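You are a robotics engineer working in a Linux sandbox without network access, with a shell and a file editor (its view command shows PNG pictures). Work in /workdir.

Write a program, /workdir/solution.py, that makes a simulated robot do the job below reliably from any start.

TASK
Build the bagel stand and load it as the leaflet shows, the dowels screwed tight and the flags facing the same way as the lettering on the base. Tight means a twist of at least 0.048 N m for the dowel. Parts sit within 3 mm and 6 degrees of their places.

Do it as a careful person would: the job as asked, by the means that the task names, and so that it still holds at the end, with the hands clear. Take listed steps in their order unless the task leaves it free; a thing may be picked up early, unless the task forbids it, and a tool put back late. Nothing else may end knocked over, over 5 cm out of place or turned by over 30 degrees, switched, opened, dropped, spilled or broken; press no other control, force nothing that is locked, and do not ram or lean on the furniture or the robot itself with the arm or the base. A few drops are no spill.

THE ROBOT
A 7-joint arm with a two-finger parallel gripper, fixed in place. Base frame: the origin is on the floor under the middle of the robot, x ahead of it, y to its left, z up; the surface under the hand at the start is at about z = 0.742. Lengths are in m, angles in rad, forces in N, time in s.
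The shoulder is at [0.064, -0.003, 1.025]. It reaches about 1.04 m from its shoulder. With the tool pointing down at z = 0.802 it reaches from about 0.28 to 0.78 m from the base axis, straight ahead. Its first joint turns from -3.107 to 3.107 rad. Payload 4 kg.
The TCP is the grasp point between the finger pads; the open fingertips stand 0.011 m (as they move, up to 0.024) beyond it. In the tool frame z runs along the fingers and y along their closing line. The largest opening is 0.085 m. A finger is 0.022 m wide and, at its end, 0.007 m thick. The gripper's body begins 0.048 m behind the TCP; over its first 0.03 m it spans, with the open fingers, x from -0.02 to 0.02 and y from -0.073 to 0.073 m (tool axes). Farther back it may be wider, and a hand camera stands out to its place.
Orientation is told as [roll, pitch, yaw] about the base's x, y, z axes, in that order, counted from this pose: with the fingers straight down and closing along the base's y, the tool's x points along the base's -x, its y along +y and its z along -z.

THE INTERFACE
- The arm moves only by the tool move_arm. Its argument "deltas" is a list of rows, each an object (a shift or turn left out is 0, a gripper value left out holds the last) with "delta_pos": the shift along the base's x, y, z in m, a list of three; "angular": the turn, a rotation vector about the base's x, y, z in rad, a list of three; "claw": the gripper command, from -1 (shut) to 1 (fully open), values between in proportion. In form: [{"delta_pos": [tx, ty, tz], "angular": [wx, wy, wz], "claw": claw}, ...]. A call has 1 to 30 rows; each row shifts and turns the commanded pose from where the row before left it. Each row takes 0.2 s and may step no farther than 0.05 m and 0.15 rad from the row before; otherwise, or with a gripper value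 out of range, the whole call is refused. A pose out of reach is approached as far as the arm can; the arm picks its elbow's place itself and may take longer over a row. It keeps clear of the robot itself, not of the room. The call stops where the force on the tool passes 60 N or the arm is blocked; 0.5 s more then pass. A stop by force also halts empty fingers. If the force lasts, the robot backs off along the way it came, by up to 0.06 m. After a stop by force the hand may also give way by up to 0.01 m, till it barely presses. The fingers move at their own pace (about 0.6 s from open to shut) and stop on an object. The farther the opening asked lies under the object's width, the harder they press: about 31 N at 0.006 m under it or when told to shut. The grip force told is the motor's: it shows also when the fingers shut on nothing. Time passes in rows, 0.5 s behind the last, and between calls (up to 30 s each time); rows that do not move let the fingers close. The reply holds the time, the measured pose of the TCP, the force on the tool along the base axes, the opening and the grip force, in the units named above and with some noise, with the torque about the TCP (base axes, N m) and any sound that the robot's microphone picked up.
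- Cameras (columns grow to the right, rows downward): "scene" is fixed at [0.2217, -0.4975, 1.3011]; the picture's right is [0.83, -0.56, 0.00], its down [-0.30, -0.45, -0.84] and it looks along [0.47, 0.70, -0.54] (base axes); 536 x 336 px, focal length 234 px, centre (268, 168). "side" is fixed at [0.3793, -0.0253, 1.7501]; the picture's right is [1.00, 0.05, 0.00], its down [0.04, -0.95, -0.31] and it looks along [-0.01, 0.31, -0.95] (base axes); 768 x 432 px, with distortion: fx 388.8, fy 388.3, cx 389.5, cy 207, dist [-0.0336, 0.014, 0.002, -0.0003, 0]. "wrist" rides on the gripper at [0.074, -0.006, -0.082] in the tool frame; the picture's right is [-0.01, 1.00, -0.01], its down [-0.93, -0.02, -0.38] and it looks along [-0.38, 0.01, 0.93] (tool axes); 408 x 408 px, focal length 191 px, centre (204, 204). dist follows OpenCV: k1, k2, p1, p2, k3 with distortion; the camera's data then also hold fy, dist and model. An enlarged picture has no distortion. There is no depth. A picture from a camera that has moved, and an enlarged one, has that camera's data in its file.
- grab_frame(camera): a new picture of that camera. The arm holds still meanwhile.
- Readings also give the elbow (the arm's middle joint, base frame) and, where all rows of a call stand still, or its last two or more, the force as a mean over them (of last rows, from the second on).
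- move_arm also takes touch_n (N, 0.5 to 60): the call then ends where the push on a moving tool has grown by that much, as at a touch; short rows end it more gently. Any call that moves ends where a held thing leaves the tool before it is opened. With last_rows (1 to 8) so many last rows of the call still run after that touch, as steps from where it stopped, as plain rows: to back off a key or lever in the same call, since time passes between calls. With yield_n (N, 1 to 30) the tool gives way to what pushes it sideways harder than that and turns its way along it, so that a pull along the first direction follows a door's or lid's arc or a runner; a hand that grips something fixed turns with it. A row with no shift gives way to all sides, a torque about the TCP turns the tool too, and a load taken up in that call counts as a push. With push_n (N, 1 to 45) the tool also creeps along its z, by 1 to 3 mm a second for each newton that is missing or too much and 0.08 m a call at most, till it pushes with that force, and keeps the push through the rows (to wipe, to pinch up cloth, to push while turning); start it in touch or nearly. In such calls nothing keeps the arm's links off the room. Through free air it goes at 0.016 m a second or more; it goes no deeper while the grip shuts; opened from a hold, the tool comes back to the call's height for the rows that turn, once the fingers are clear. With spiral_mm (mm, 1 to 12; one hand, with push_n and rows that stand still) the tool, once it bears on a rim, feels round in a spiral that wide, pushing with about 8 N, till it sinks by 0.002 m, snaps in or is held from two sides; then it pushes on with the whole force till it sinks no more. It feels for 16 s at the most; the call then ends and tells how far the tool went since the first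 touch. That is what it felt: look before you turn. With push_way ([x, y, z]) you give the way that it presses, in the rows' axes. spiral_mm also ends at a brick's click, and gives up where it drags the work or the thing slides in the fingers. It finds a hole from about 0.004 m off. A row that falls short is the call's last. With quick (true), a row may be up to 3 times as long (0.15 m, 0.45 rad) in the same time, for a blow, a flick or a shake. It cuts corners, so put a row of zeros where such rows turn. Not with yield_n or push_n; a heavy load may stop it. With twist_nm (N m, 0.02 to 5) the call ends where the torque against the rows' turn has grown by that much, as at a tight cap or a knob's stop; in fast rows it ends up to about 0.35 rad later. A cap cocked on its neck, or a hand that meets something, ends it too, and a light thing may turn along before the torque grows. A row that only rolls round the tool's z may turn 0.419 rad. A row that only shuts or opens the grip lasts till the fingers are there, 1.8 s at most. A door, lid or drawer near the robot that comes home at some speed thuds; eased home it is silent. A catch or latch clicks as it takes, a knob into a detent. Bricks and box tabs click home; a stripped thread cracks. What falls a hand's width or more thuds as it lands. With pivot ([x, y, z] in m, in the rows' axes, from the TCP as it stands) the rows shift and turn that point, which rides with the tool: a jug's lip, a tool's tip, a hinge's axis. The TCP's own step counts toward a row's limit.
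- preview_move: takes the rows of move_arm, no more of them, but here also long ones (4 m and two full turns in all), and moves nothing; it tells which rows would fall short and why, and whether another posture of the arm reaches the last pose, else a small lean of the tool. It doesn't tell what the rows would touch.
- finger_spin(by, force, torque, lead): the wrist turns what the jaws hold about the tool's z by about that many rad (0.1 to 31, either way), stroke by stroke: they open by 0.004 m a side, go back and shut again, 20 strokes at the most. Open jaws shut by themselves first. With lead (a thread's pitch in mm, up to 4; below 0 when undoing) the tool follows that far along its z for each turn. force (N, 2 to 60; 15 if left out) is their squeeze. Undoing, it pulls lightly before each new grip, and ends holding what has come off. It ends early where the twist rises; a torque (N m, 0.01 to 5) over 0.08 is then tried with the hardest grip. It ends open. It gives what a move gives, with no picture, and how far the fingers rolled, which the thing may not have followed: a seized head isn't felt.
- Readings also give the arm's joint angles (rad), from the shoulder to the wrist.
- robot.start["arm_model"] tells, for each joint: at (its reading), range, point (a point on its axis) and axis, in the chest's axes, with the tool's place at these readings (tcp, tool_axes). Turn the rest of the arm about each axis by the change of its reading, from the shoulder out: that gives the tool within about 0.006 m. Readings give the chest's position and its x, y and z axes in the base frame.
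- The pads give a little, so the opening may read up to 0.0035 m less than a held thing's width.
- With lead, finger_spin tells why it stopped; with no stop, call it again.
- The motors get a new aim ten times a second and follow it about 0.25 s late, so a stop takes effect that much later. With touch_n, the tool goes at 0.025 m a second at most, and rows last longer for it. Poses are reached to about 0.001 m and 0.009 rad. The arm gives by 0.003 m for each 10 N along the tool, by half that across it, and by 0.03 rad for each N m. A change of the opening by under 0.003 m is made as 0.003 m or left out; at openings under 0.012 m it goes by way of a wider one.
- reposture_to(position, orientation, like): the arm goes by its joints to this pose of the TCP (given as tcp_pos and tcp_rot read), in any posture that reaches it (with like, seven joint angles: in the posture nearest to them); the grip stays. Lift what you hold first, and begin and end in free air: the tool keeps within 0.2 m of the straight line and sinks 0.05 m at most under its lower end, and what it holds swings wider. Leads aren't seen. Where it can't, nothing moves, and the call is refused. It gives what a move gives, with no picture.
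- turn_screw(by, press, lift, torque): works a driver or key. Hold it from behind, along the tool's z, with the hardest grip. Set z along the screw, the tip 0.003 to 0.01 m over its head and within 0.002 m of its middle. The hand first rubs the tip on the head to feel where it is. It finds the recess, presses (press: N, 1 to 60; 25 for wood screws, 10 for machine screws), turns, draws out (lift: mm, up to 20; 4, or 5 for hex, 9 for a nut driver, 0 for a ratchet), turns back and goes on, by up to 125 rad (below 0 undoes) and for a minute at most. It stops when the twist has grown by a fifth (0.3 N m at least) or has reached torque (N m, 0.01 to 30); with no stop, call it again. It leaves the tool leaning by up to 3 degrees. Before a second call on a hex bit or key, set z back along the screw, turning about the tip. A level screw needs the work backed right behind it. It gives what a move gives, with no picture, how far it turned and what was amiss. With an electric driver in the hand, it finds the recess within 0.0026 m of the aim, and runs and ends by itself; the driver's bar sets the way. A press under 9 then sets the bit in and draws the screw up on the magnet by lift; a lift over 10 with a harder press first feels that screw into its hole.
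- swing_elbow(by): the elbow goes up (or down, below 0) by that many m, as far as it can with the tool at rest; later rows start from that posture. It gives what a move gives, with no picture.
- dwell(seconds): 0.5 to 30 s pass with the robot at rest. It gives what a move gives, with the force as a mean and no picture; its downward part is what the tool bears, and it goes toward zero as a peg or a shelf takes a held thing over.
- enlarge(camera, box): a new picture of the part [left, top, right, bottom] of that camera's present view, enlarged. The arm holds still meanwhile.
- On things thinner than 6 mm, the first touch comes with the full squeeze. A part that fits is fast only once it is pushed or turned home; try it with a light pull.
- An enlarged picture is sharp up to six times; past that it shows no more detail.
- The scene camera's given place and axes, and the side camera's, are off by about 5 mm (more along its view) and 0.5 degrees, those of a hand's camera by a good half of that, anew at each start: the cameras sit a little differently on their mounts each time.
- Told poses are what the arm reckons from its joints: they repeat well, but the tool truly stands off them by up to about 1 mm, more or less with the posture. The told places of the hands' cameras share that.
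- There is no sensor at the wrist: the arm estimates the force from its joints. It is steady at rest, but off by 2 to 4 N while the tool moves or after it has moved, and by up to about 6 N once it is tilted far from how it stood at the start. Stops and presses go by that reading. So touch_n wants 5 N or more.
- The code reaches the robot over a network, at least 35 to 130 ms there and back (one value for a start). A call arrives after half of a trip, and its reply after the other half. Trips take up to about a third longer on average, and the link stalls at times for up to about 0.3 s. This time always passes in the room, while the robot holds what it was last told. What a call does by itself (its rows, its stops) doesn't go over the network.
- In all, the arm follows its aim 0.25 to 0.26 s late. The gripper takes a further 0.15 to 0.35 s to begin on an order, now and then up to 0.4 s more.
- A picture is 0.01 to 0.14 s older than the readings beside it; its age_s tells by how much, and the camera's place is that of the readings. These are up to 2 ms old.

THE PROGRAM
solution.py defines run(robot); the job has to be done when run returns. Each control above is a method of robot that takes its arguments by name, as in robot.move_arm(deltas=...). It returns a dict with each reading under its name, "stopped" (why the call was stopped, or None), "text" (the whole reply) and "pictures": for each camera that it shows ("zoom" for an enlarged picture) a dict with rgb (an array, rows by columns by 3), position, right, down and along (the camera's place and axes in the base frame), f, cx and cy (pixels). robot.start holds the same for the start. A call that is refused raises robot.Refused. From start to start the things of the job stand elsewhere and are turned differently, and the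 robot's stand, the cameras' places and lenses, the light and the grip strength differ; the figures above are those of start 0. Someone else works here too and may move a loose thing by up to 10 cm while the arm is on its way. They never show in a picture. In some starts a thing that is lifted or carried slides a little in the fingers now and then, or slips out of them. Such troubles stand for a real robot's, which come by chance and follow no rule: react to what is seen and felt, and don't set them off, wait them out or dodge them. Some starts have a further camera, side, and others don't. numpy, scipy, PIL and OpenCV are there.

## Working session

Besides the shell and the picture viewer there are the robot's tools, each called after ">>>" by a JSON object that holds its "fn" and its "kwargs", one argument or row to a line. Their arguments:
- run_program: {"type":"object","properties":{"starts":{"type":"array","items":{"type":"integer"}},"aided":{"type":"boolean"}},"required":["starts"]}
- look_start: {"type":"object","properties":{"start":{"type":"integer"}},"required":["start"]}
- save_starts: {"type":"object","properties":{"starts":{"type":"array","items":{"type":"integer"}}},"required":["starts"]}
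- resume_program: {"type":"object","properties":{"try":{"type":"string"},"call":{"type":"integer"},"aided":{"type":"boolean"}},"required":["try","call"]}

Start 0 reads:
clock: 0.0
tcp_pos: [0.315, 0.3349, 1.055]
tcp_rot: [0.0, 0.0, 0.0]
force: [0.0, 0.0, 0.0]
ft_torque: [0.0, 0.0, 0.0]
opening: 0.0851
finger_force: 0.1
joint angles: [0.892, 0.274, -0.035, 1.506, 0.01, 1.361, 2.215]
elbow: [0.1359, 0.0849, 1.43]
chest position: [-0.0, 0.0, 1.0248]
chest axes: [[1.0, 0.0004, 0.0], [-0.0004, 1.0, 0.0], [0.0, 0.0, 1.0]]
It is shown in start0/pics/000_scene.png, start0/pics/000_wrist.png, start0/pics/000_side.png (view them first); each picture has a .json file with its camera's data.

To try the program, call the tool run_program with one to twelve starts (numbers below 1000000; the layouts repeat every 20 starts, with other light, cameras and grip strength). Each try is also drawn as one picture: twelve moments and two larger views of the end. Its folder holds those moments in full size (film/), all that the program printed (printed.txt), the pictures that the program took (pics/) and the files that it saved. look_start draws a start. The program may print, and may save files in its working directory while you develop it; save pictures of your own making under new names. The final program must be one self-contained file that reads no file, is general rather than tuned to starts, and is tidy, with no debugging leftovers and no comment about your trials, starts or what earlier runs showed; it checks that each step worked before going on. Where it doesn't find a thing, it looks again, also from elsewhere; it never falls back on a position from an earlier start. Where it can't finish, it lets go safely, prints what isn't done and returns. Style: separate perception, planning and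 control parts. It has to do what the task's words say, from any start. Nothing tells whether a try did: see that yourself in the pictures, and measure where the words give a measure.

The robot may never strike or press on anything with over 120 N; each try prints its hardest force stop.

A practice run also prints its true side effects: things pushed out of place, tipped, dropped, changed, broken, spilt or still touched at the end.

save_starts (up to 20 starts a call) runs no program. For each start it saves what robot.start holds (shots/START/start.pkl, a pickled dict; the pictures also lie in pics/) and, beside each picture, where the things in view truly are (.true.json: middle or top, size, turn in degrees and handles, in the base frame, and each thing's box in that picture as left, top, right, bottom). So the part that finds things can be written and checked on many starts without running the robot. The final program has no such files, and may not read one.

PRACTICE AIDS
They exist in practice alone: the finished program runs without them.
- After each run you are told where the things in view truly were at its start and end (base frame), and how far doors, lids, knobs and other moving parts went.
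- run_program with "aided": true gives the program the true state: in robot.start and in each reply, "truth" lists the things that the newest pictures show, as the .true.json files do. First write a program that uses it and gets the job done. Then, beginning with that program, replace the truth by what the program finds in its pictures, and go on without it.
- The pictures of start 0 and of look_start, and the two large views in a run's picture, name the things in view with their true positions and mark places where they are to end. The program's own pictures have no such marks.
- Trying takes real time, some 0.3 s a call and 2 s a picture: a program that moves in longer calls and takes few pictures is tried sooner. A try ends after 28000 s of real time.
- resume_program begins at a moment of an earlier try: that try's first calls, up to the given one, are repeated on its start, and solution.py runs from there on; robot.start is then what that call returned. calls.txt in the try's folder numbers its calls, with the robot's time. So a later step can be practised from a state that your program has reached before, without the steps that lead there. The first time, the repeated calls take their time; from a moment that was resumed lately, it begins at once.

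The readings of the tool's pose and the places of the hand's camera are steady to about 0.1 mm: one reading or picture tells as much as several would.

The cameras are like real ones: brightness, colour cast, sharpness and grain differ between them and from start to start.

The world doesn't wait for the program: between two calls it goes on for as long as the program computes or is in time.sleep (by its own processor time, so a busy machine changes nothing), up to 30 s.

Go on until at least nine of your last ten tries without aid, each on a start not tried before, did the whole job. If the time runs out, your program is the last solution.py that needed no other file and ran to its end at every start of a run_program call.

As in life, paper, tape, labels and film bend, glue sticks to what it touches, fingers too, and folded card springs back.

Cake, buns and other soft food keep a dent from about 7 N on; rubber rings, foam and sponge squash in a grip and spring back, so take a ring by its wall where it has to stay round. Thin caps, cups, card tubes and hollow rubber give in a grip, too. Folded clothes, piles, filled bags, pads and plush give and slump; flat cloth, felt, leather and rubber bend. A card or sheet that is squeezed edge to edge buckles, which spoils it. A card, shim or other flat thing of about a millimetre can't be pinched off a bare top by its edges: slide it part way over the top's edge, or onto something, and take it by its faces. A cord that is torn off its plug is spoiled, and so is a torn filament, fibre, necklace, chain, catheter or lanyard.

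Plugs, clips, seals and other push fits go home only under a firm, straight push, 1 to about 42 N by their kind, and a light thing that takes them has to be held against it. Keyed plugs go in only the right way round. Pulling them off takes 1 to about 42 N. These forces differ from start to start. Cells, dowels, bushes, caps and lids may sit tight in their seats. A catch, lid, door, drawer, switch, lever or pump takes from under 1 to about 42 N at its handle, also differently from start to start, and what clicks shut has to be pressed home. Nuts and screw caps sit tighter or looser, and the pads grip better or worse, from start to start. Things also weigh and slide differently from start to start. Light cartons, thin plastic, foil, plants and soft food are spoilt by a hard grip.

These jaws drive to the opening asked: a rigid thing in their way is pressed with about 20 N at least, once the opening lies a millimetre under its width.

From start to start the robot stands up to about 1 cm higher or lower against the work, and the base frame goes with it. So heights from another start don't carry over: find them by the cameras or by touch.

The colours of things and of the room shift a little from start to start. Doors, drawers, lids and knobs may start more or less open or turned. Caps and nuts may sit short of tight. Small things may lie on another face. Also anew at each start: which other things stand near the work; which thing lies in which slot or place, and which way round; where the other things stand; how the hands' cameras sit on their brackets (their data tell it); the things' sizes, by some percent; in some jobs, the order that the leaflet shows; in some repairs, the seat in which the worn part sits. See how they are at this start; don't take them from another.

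```bash
cd /workdir; ls -laR . | head -50; for f in start0/pics/*.json; do echo $f; cat $f; echo; done; nproc; free -g; python3 -V
```

```text
.:
total 16
drwxr-xr-x  4 agent agent 4096 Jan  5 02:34 .
drwxr-xr-x 22 root  root  4096 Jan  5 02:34 ..
drwxr-xr-x  2 agent agent 4096 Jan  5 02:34 pics
drwxr-xr-x  3 agent agent 4096 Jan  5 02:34 start0

./pics:
total 8
drwxr-xr-x 2 agent agent 4096 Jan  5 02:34 .
drwxr-xr-x 4 agent agent 4096 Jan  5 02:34 ..

./start0:
total 12
drwxr-xr-x 3 agent agent 4096 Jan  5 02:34 .
drwxr-xr-x 4 agent agent 4096 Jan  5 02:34 ..
drwxr-xr-x 2 agent agent 4096 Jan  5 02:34 pics

./start0/pics:
total 1108
drwxr-xr-x 2 agent agent   4096 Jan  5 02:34 .
drwxr-xr-x 3 agent agent   4096 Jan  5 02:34 ..
-rw-r--r-- 1 agent agent    198 Jan  1  1970 000_scene.json
-rw-r--r-- 1 agent agent 301532 Jan  1  1970 000_scene.png
-rw-r--r-- 1 agent agent    270 Jan  1  1970 000_side.json
-rw-r--r-- 1 agent agent 525710 Jan  1  1970 000_side.png
-rw-r--r-- 1 agent agent    196 Jan  1  1970 000_wrist.json
-rw-r--r-- 1 agent agent 278924 Jan  1  1970 000_wrist.png
start0/pics/000_scene.json
{"position": [0.2217, -0.4975, 1.3011], "right": [0.8271, -0.5621, 0.0], "down": [-0.3042, -0.4475, -0.841], "along": [0.4727, 0.6955, -0.5411], "f": 233.5, "cx": 268.0, "cy": 168.0, "age_s": 0.122}
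start0/pics/000_side.json
{"position": [0.3793, -0.0253, 1.7501], "right": [0.999, 0.0458, 0.0], "down": [0.0435, -0.949, -0.3124], "along": [-0.0143, 0.312, -0.95], "f": 388.8, "cx": 389.5, "cy": 207.0, "fy": 388.3, "dist": [-0.0336, 0.014, 0.002, -0.0003, 0], "model": "radial", "age_s": 0.136}
start0/pics/000_wrist.json
{"position": [0.2411, 0.3299, 1.1379], "right": [0.0159, 0.9998, 0.0115], "down": [0.9256, -0.0191, 0.3779], "along": [0.378, 0.0046, -0.9257], "f": 191.4, "cx": 204.0, "cy": 204.0, "age_s": 0.12}
2
               total        used        free      shared  buff/cache   available
Mem:               3           0           3           0           0           3
Swap:              0           0           0
Python 3.13.15
```

View /workdir/start0/pics/000_scene.png

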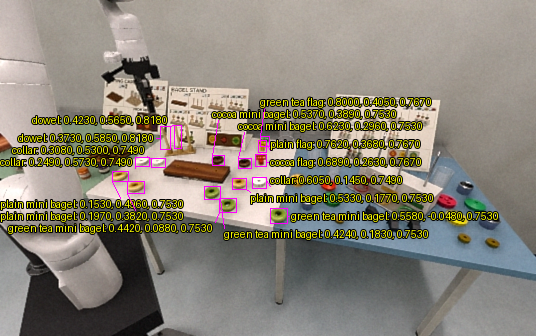

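View /workdir/start0/pics/000_wrist.png

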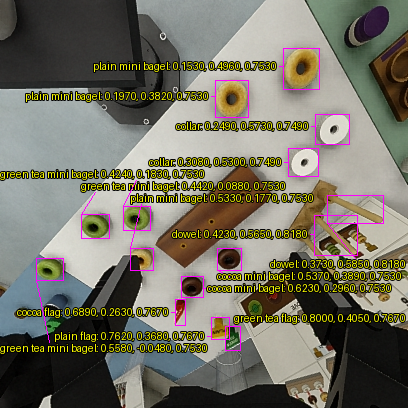

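View /workdir/start0/pics/000_side.png

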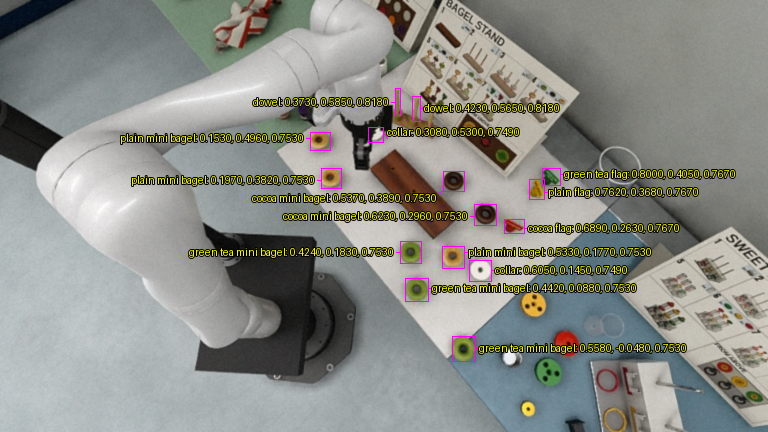

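>>> {"fn": "save_starts", "kwargs": {
  "starts": [0,1,2,3,4,5,6,7,8,9,10,11,12,13,14,15,16,17,18,19]
}}

```text
shots/0: start.pkl, pics/000_scene.true.json, pics/000_wrist.true.json, pics/000_side.true.json
shots/1: start.pkl, pics/000_scene.true.json, pics/000_wrist.true.json, pics/000_side.true.json
shots/2: start.pkl, pics/000_scene.true.json, pics/000_wrist.true.json, pics/000_side.true.json
shots/3: start.pkl, pics/000_scene.true.json, pics/000_wrist.true.json, pics/000_side.true.json
shots/4: start.pkl, pics/000_scene.true.json, pics/000_wrist.true.json, pics/000_side.true.json
shots/5: start.pkl, pics/000_scene.true.json, pics/000_wrist.true.json, pics/000_side.true.json
shots/6: start.pkl, pics/000_scene.true.json, pics/000_wrist.true.json, pics/000_side.true.json
shots/7: start.pkl, pics/000_scene.true.json, pics/000_wrist.true.json, pics/000_side.true.json
shots/8: start.pkl, pics/000_scene.true.json, pics/000_wrist.true.json, pics/000_side.true.json
shots/9: start.pkl, pics/000_scene.true.json, pics/000_wrist.true.json, pics/000_side.true.json
shots/10: start.pkl, pics/000_scene.true.json, pics/000_wrist.true.json, pics/000_side.true.json
shots/11: start.pkl, pics/000_scene.true.json, pics/000_wrist.true.json, pics/000_side.true.json
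shots/12: start.pkl, pics/000_scene.true.json, pics/000_wrist.true.json, pics/000_side.true.json
shots/13: start.pkl, pics/000_scene.true.json, pics/000_wrist.true.json, pics/000_side.true.json
shots/14: start.pkl, pics/000_scene.true.json, pics/000_wrist.true.json, pics/000_side.true.json
shots/15: start.pkl, pics/000_scene.true.json, pics/000_wrist.true.json, pics/000_side.true.json
shots/16: start.pkl, pics/000_scene.true.json, pics/000_wrist.true.json, pics/000_side.true.json
shots/17: start.pkl, pics/000_scene.true.json, pics/000_wrist.true.json, pics/000_side.true.json
shots/18: start.pkl, pics/000_scene.true.json, pics/000_wrist.true.json, pics/000_side.true.json
shots/19: start.pkl, pics/000_scene.true.json, pics/000_wrist.true.json, pics/000_side.true.json
```

```bash
cd /workdir; ls -la shots/0 shots/0/pics; cat shots/0/pics/000_side.true.json; echo; python3 -c "
import pickle
d=pickle.load(open('shots/0/start.pkl','rb'))
for k,v in d.items():
    if k=='pictures':
        for c,p in v.items(): print(c,{kk:(vv if kk!='rgb' else (vv.shape,vv.dtype)) for kk,vv in p.items()})
    else: print(k,repr(v))
"; pip list 2>/dev/null
```

```text
shots/0:
total 2004
drwxr-xr-x  3 agent agent    4096 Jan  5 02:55 .
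drwxr-xr-x 22 agent agent    4096 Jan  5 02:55 ..
drwxr-xr-x  2 agent agent    4096 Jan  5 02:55 pics
-rw-r--r--  1 agent agent 2038154 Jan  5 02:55 start.pkl

shots/0/pics:
total 1092
drwxr-xr-x 2 agent agent   4096 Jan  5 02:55 .
drwxr-xr-x 3 agent agent   4096 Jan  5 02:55 ..
-rw-r--r-- 1 agent agent    198 Jan  1  1970 000_scene.json
-rw-r--r-- 1 agent agent 295776 Jan  1  1970 000_scene.png
-rw-r--r-- 1 agent agent   2821 Jan  1  1970 000_scene.true.json
-rw-r--r-- 1 agent agent    270 Jan  1  1970 000_side.json
-rw-r--r-- 1 agent agent 518690 Jan  1  1970 000_side.png
-rw-r--r-- 1 agent agent   2790 Jan  1  1970 000_side.true.json
-rw-r--r-- 1 agent agent    196 Jan  1  1970 000_wrist.json
-rw-r--r-- 1 agent agent 265901 Jan  1  1970 000_wrist.png
-rw-r--r-- 1 agent agent   2786 Jan  1  1970 000_wrist.true.json
{"time_s": 0.0, "things": [{"name": "collar", "centre": [0.605, 0.145, 0.749], "size": [0.052, 0.052, 0.015], "yaw": -135.0, "tilt": 0, "foot_top_z": [0.742, 0.757], "box": [469, 260, 491, 281]}, {"name": "plain mini bagel", "centre": [0.533, 0.177, 0.753], "size": [0.057, 0.054, 0.022], "yaw": -122.0, "tilt": 0, "foot_top_z": [0.742, 0.764], "box": [442, 246, 464, 268]}, {"name": "plain mini bagel", "centre": [0.153, 0.496, 0.753], "size": [0.057, 0.054, 0.022], "yaw": -55.0, "tilt": 0, "foot_top_z": [0.742, 0.764], "box": [310, 132, 330, 150]}, {"name": "plain mini bagel", "centre": [0.197, 0.382, 0.753], "size": [0.057, 0.054, 0.022], "yaw": -48.0, "tilt": 0, "foot_top_z": [0.742, 0.764], "box": [321, 168, 341, 188]}, {"name": "plain flag", "centre": [0.762, 0.368, 0.767], "size": [0.048, 0.025, 0.05], "yaw": 106.0, "tilt": 0, "foot_top_z": [0.742, 0.792], "box": [529, 179, 544, 199]}, {"name": "collar", "centre": [0.249, 0.573, 0.749], "size": [0.052, 0.052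, 0.015], "yaw": 88.0, "tilt": 0, "foot_top_z": [0.742, 0.757]}, {"name": "cocoa mini bagel", "centre": [0.623, 0.296, 0.753], "size": [0.057, 0.054, 0.022], "yaw": -145.0, "tilt": 0, "foot_top_z": [0.742, 0.764], "box": [474, 204, 496, 225]}, {"name": "cocoa mini bagel", "centre": [0.537, 0.389, 0.753], "size": [0.057, 0.054, 0.022], "yaw": -132.0, "tilt": 0, "foot_top_z": [0.742, 0.764], "box": [443, 171, 464, 191]}, {"name": "cocoa flag", "centre": [0.689, 0.263, 0.767], "size": [0.048, 0.025, 0.05], "yaw": 153.0, "tilt": 0, "foot_top_z": [0.742, 0.792], "box": [504, 219, 524, 233]}, {"name": "collar", "centre": [0.308, 0.53, 0.749], "size": [0.052, 0.052, 0.015], "yaw": 143.0, "tilt": 0, "foot_top_z": [0.742, 0.757], "box": [368, 127, 383, 142]}, {"name": "green tea mini bagel", "centre": [0.558, -0.048, 0.753], "size": [0.057, 0.054, 0.022], "yaw": -145.0, "tilt": 0, "foot_top_z": [0.742, 0.764], "box": [452, 336, 475, 361]}, {"name": "green tea mini bagel", "centre": [0.442, 0.088, 0.753], "size": [0.057, 0.054, 0.022], "yaw": -69.0, "tilt": 0, "foot_top_z": [0.742, 0.764], "box": [405, 278, 428, 301]}, {"name": "green tea mini bagel", "centre": [0.424, 0.183, 0.753], "size": [0.057, 0.054, 0.022], "yaw": 81.0, "tilt": 0, "foot_top_z": [0.742, 0.764], "box": [400, 241, 421, 263]}, {"name": "green tea flag", "centre": [0.8, 0.405, 0.767], "size": [0.048, 0.025, 0.05], "yaw": 131.0, "tilt": 0, "foot_top_z": [0.742, 0.792], "box": [542, 168, 560, 185]}, {"name": "dowel", "centre": [0.373, 0.585, 0.818], "size": [0.012, 0.012, 0.141], "yaw": -112.0, "tilt": 3, "foot_top_z": [0.747, 0.889], "box": [395, 88, 400, 115]}, {"name": "dowel", "centre": [0.423, 0.565, 0.818], "size": [0.012, 0.012, 0.141], "yaw": -112.0, "tilt": 3, "foot_top_z": [0.747, 0.889], "box": [412, 96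, 420, 121]}]}
stopped None
text 'clock: 0.0\ntcp_pos: [0.315, 0.3349, 1.055]\ntcp_rot: [0.0, 0.0, 0.0]\nforce: [0.0, 0.0, 0.0]\nft_torque: [0.0, 0.0, 0.0]\nopening: 0.0851\nfinger_force: 0.1\njoint angles: [0.892, 0.274, -0.035, 1.506, 0.01, 1.361, 2.215]\nelbow: [0.1359, 0.0849, 1.43]\nchest position: [-0.0, 0.0, 1.0248]\nchest axes: [[1.0, 0.0004, 0.0], [-0.0004, 1.0, 0.0], [0.0, 0.0, 1.0]]'
clock 0.0
tcp_pos [0.315, 0.3349, 1.055]
tcp_rot [0.0, 0.0, 0.0]
force [0.0, 0.0, 0.0]
ft_torque [0.0, 0.0, 0.0]
opening 0.0851
finger_force 0.1
joint angles [0.892, 0.274, -0.035, 1.506, 0.01, 1.361, 2.215]
elbow [0.1359, 0.0849, 1.43]
chest position [-0.0, 0.0, 1.0248]
chest axes [[1.0, 0.0004, 0.0], [-0.0004, 1.0, 0.0], [0.0, 0.0, 1.0]]
scene {'position': array([ 0.2217, -0.4975,  1.3011]), 'right': array([ 0.8271, -0.5621,  0.    ]), 'down': array([-0.3042, -0.4475, -0.841 ]), 'along': array([ 0.4727,  0.6955, -0.5411]), 'f': 233.5, 'cx': 268.0, 'cy': 168.0, 'age_s': 0.122, 'rgb': ((336, 536, 3), dtype('uint8'))}
wrist {'position': array([0.2411, 0.3299, 1.1379]), 'right': array([0.0159, 0.9998, 0.0115]), 'down': array([ 0.9256, -0.0191,  0.3779]), 'along': array([ 0.378 ,  0.0046, -0.9257]), 'f': 191.4, 'cx': 204.0, 'cy': 204.0, 'age_s': 0.12, 'rgb': ((408, 408, 3), dtype('uint8'))}
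side {'position': array([ 0.3793, -0.0253,  1.7501]), 'right': array([0.999 , 0.0458, 0.    ]), 'down': array([ 0.0435, -0.949 , -0.3124]), 'along': array([-0.0143,  0.312 , -0.95  ]), 'f': 388.8, 'cx': 389.5, 'cy': 207.0, 'fy': 388.3, 'dist': array([-0.0336,  0.014 ,  0.002 , -0.0003,  0.    ]), 'model': 'radial', 'age_s': 0.136, 'rgb': ((432, 768, 3), dtype('uint8'))}
arm_model {'at': [0.89099, 0.27437, -0.03438, 1.50604, 0.00977, 1.36171, 2.21552], 'range': [[-3.05433, 3.05433], [-2.19911, 2.19911], [-3.05433, 3.05433], [0.03491, 2.53073], [-3.05433, 3.05433], [-2.04204, 2.04204], [-3.05433, 3.05433]], 'point': [[0.06, 0.0, -0.1284], [0.0642, -0.0034, 0.0], [0.105, 0.0369, 0.2025], [0.1357, 0.0851, 0.4051], [0.2532, 0.2519, 0.3618], [0.3153, 0.3348, 0.3398], [0.3151, 0.3349, 0.1723]], 'axis': [[0.0, 0.0, 1.0], [-0.7777, 0.6286, 0.0], [-0.1703, -0.2108, -0.9626], [-0.7981, 0.6025, 0.0093], [-0.5878, -0.7818, 0.208], [-0.7993, 0.6009, -0.0003], [0.0, 0.0005, 1.0]], 'slides': [False, False, False, False, False, False, False], 'tcp': [0.3151, 0.3348, 0.0303], 'tool_axes': [[-1.0, -0.0001, 0.0], [-0.0001, 1.0, -0.0005], [0.0, -0.0005, -1.0]]}
```

```bash
cd /workdir; python3 -c "
import cv2,scipy,numpy,PIL
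print(cv2.__version__,scipy.__version__,numpy.__version__,PIL.__version__)
import pkgutil
print(sorted(m.name for m in pkgutil.iter_modules() if 'site-packages' in str(m.module_finder)))
"; which gcc g++ cc clang; mkdir -p dev v; cat > dev/mont.py <<'E'
import pickle,cv2,numpy as np,sys
for cam in ['scene','wrist','side']:
    ims=[]
    for s in range(20):
        d=pickle.load(open(f'shots/{s}/start.pkl','rb'))
        if cam=='scene': print(s,d['tcp_pos'],d['tcp_rot'],d['joint angles'],list(d['pictures']),d['pictures']['scene']['position'],d['chest position'])
        if cam not in d['pictures']: continue
        im=d['pictures'][cam]['rgb'][:,:,::-1].copy()
        cv2.putText(im,str(s),(5,25),0,0.9,(0,0,255),2)
        ims.append(im)
    n={'scene':3,'wrist':4,'side':2}[cam]; r={'scene':4,'wrist':3,'side':3}[cam]
    for k in range(0,20,n*r):
        g=ims[k:k+n*r]
        while len(g)%n: g.append(g[0]*0)
        cv2.imwrite(f'v/{cam}_{k}.png',np.vstack([np.hstack(g[i:i+n]) for i in range(0,len(g),n)]))
E
python3 dev/mont.py; ls v
```

```text
4.12.0 1.16.1 2.3.5 12.3.0
['OpenGL', 'PIL', 'absl', 'etils', 'fsspec', 'glfw', 'importlib_resources', 'mujoco', 'numpy', 'scipy', 'typing_extensions', 'zipp']
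0 [0.315, 0.3349, 1.055] [0.0, 0.0, 0.0] [0.892, 0.274, -0.035, 1.506, 0.01, 1.361, 2.215] ['scene', 'wrist', 'side'] [ 0.2217 -0.4975  1.3011] [-0.0, 0.0, 1.0248]
1 [0.472, 0.2688, 1.0358] [0.0, 0.0, 0.002] [0.398, 0.471, -0.291, 1.299, 0.133, 1.391, 2.459] ['scene', 'wrist', 'side'] [0.3984 0.4993 1.4585] [0.0002, 0.0001, 1.0249]
2 [0.0083, 0.376, 1.0972] [0.0, 0.0, 0.0] [1.691, 0.161, -0.014, 1.517, 0.002, 1.464, 1.435] ['scene', 'wrist', 'side'] [0.2194 0.4995 1.4709] [-0.0001, -0.0, 1.0248]
3 [0.3165, 0.3333, 1.0216] [0.0, 0.0, -0.004] [0.89, 0.293, -0.03, 1.59, 0.009, 1.258, 2.217] ['scene', 'wrist', 'side'] [ 0.4005 -0.6473  1.2969] [-0.0, -0.0001, 1.0249]
4 [0.3792, 0.3069, 1.0535] [0.0, 0.0, 0.0] [0.682, 0.33, -0.113, 1.438, 0.038, 1.377, 2.344] ['scene', 'wrist', 'side'] [ 0.2217 -0.4972  1.3067] [-0.0, -0.0002, 1.0247]
5 [0.0966, 0.4497, 1.0053] [0.0, 0.0, 0.0] [1.461, 0.375, -0.038, 1.525, 0.016, 1.241, 1.641] ['scene', 'wrist', 'side'] [0.3997 0.4991 1.4738] [-0.0, 0.0, 1.0248]
6 [0.2497, 0.367, 1.0112] [0.0, 0.0, -0.002] [1.089, 0.283, -0.002, 1.639, 0.0, 1.218, 2.049] ['scene', 'wrist', 'side'] [ 0.4013 -0.4971  1.2983] [0.0001, -0.0, 1.0249]
7 [0.036, 0.4583, 1.0399] [0.0, 0.0, 0.002] [1.602, 0.37, -0.026, 1.417, 0.01, 1.354, 1.513] ['scene', 'wrist', 'side'] [ 0.3993 -0.4975  1.462 ] [-0.0001, -0.0, 1.025]
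8 [0.4536, 0.3005, 1.0619] [0.0, 0.0, 0.0] [0.553, 0.457, -0.162, 1.222, 0.072, 1.468, 2.436] ['scene', 'wrist', 'side'] [0.0521 0.6491 1.3035] [-0.0001, -0.0001, 1.0247]
9 [0.4607, 0.2876, 1.0733] [0.0, 0.0, -0.002] [0.508, 0.452, -0.192, 1.196, 0.084, 1.501, 2.454] ['scene', 'wrist', 'side'] [0.2217 0.648  1.3068] [0.0, -0.0, 1.0249]
10 [0.343, 0.3055, 0.9911] [-0.003, 0.001, 0.002] [0.805, 0.312, -0.023, 1.667, 0.009, 1.166, 2.314] ['scene', 'wrist', 'side'] [ 0.4018 -0.4977  1.2922] [0.0003, -0.0001, 1.0248]
11 [0.2306, 0.4166, 0.9975] [0.0, 0.0, 0.0] [1.178, 0.377, -0.002, 1.546, 0.0, 1.216, 1.962] ['scene', 'wrist', 'side'] [ 0.4009 -0.4977  1.4636] [0.0, -0.0002, 1.0248]
12 [0.0525, 0.4566, 1.0206] [-0.002, 0.002, 0.0] [1.566, 0.377, -0.024, 1.471, 0.009, 1.295, 1.55] ['scene', 'wrist', 'side'] [0.0518 0.6485 1.3055] [0.0, -0.0, 1.0247]
13 [0.476, 0.2067, 1.043] [0.0, 0.0, 0.0] [0.08, 0.447, -0.599, 1.375, 0.25, 1.395, 2.464] ['scene', 'wrist', 'side'] [ 0.2192 -0.6467  1.3107] [0.0, -0.0, 1.0247]
14 [0.4365, 0.2022, 1.0295] [0.0, 0.0, 0.002] [0.016, 0.38, -0.681, 1.534, 0.244, 1.314, 2.421] ['scene', 'wrist', 'side'] [0.052  0.5005 1.4734] [-0.0, 0.0001, 1.0249]
15 [0.4495, 0.3054, 1.0629] [0.0, 0.0, 0.0] [0.595, 0.452, -0.112, 1.222, 0.049, 1.47, 2.442] ['scene', 'wrist', 'side'] [ 0.3997 -0.4978  1.4509] [-0.0, -0.0002, 1.0249]
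16 [0.4707, 0.1583, 0.9866] [0.001, -0.002, 0.0] [-0.143, 0.473, -0.763, 1.585, 0.34, 1.222, 2.459] ['scene', 'wrist', 'side'] [0.3991 0.6488 1.3037] [0.0001, -0.0, 1.0246]
17 [0.3767, 0.2641, 1.0123] [0.0, 0.0, -0.002] [0.503, 0.295, -0.25, 1.632, 0.077, 1.223, 2.372] ['scene', 'wrist', 'side'] [ 0.2199 -0.4974  1.3068] [0.0001, 0.0001, 1.0249]
18 [0.2813, 0.3595, 1.0332] [0.0, 0.0, 0.0] [1.007, 0.288, -0.012, 1.559, 0.003, 1.295, 2.122] ['scene', 'wrist', 'side'] [ 0.3987 -0.6474  1.45  ] [-0.0001, 0.0, 1.0248]
19 [0.4544, 0.0697, 1.0472] [0.0, 0.0, 0.0] [-0.59, 0.431, -1.126, 1.566, 0.393, 1.395, 2.573] ['scene', 'wrist', 'side'] [ 0.4008 -0.4974  1.2915] [-0.0001, -0.0001, 1.0248]
scene_0.png
scene_12.png
side_0.png
side_12.png
side_18.png
side_6.png
wrist_0.png
wrist_12.pngwhich: no gcc in (/usr/local/sbin:/usr/local/bin:/usr/sbin:/usr/bin:/sbin:/bin)
which: no g++ in (/usr/local/sbin:/usr/local/bin:/usr/sbin:/usr/bin:/sbin:/bin)
which: no cc in (/usr/local/sbin:/usr/local/bin:/usr/sbin:/usr/bin:/sbin:/bin)
which: no clang in (/usr/local/sbin:/usr/local/bin:/usr/sbin:/usr/bin:/sbin:/bin)
```

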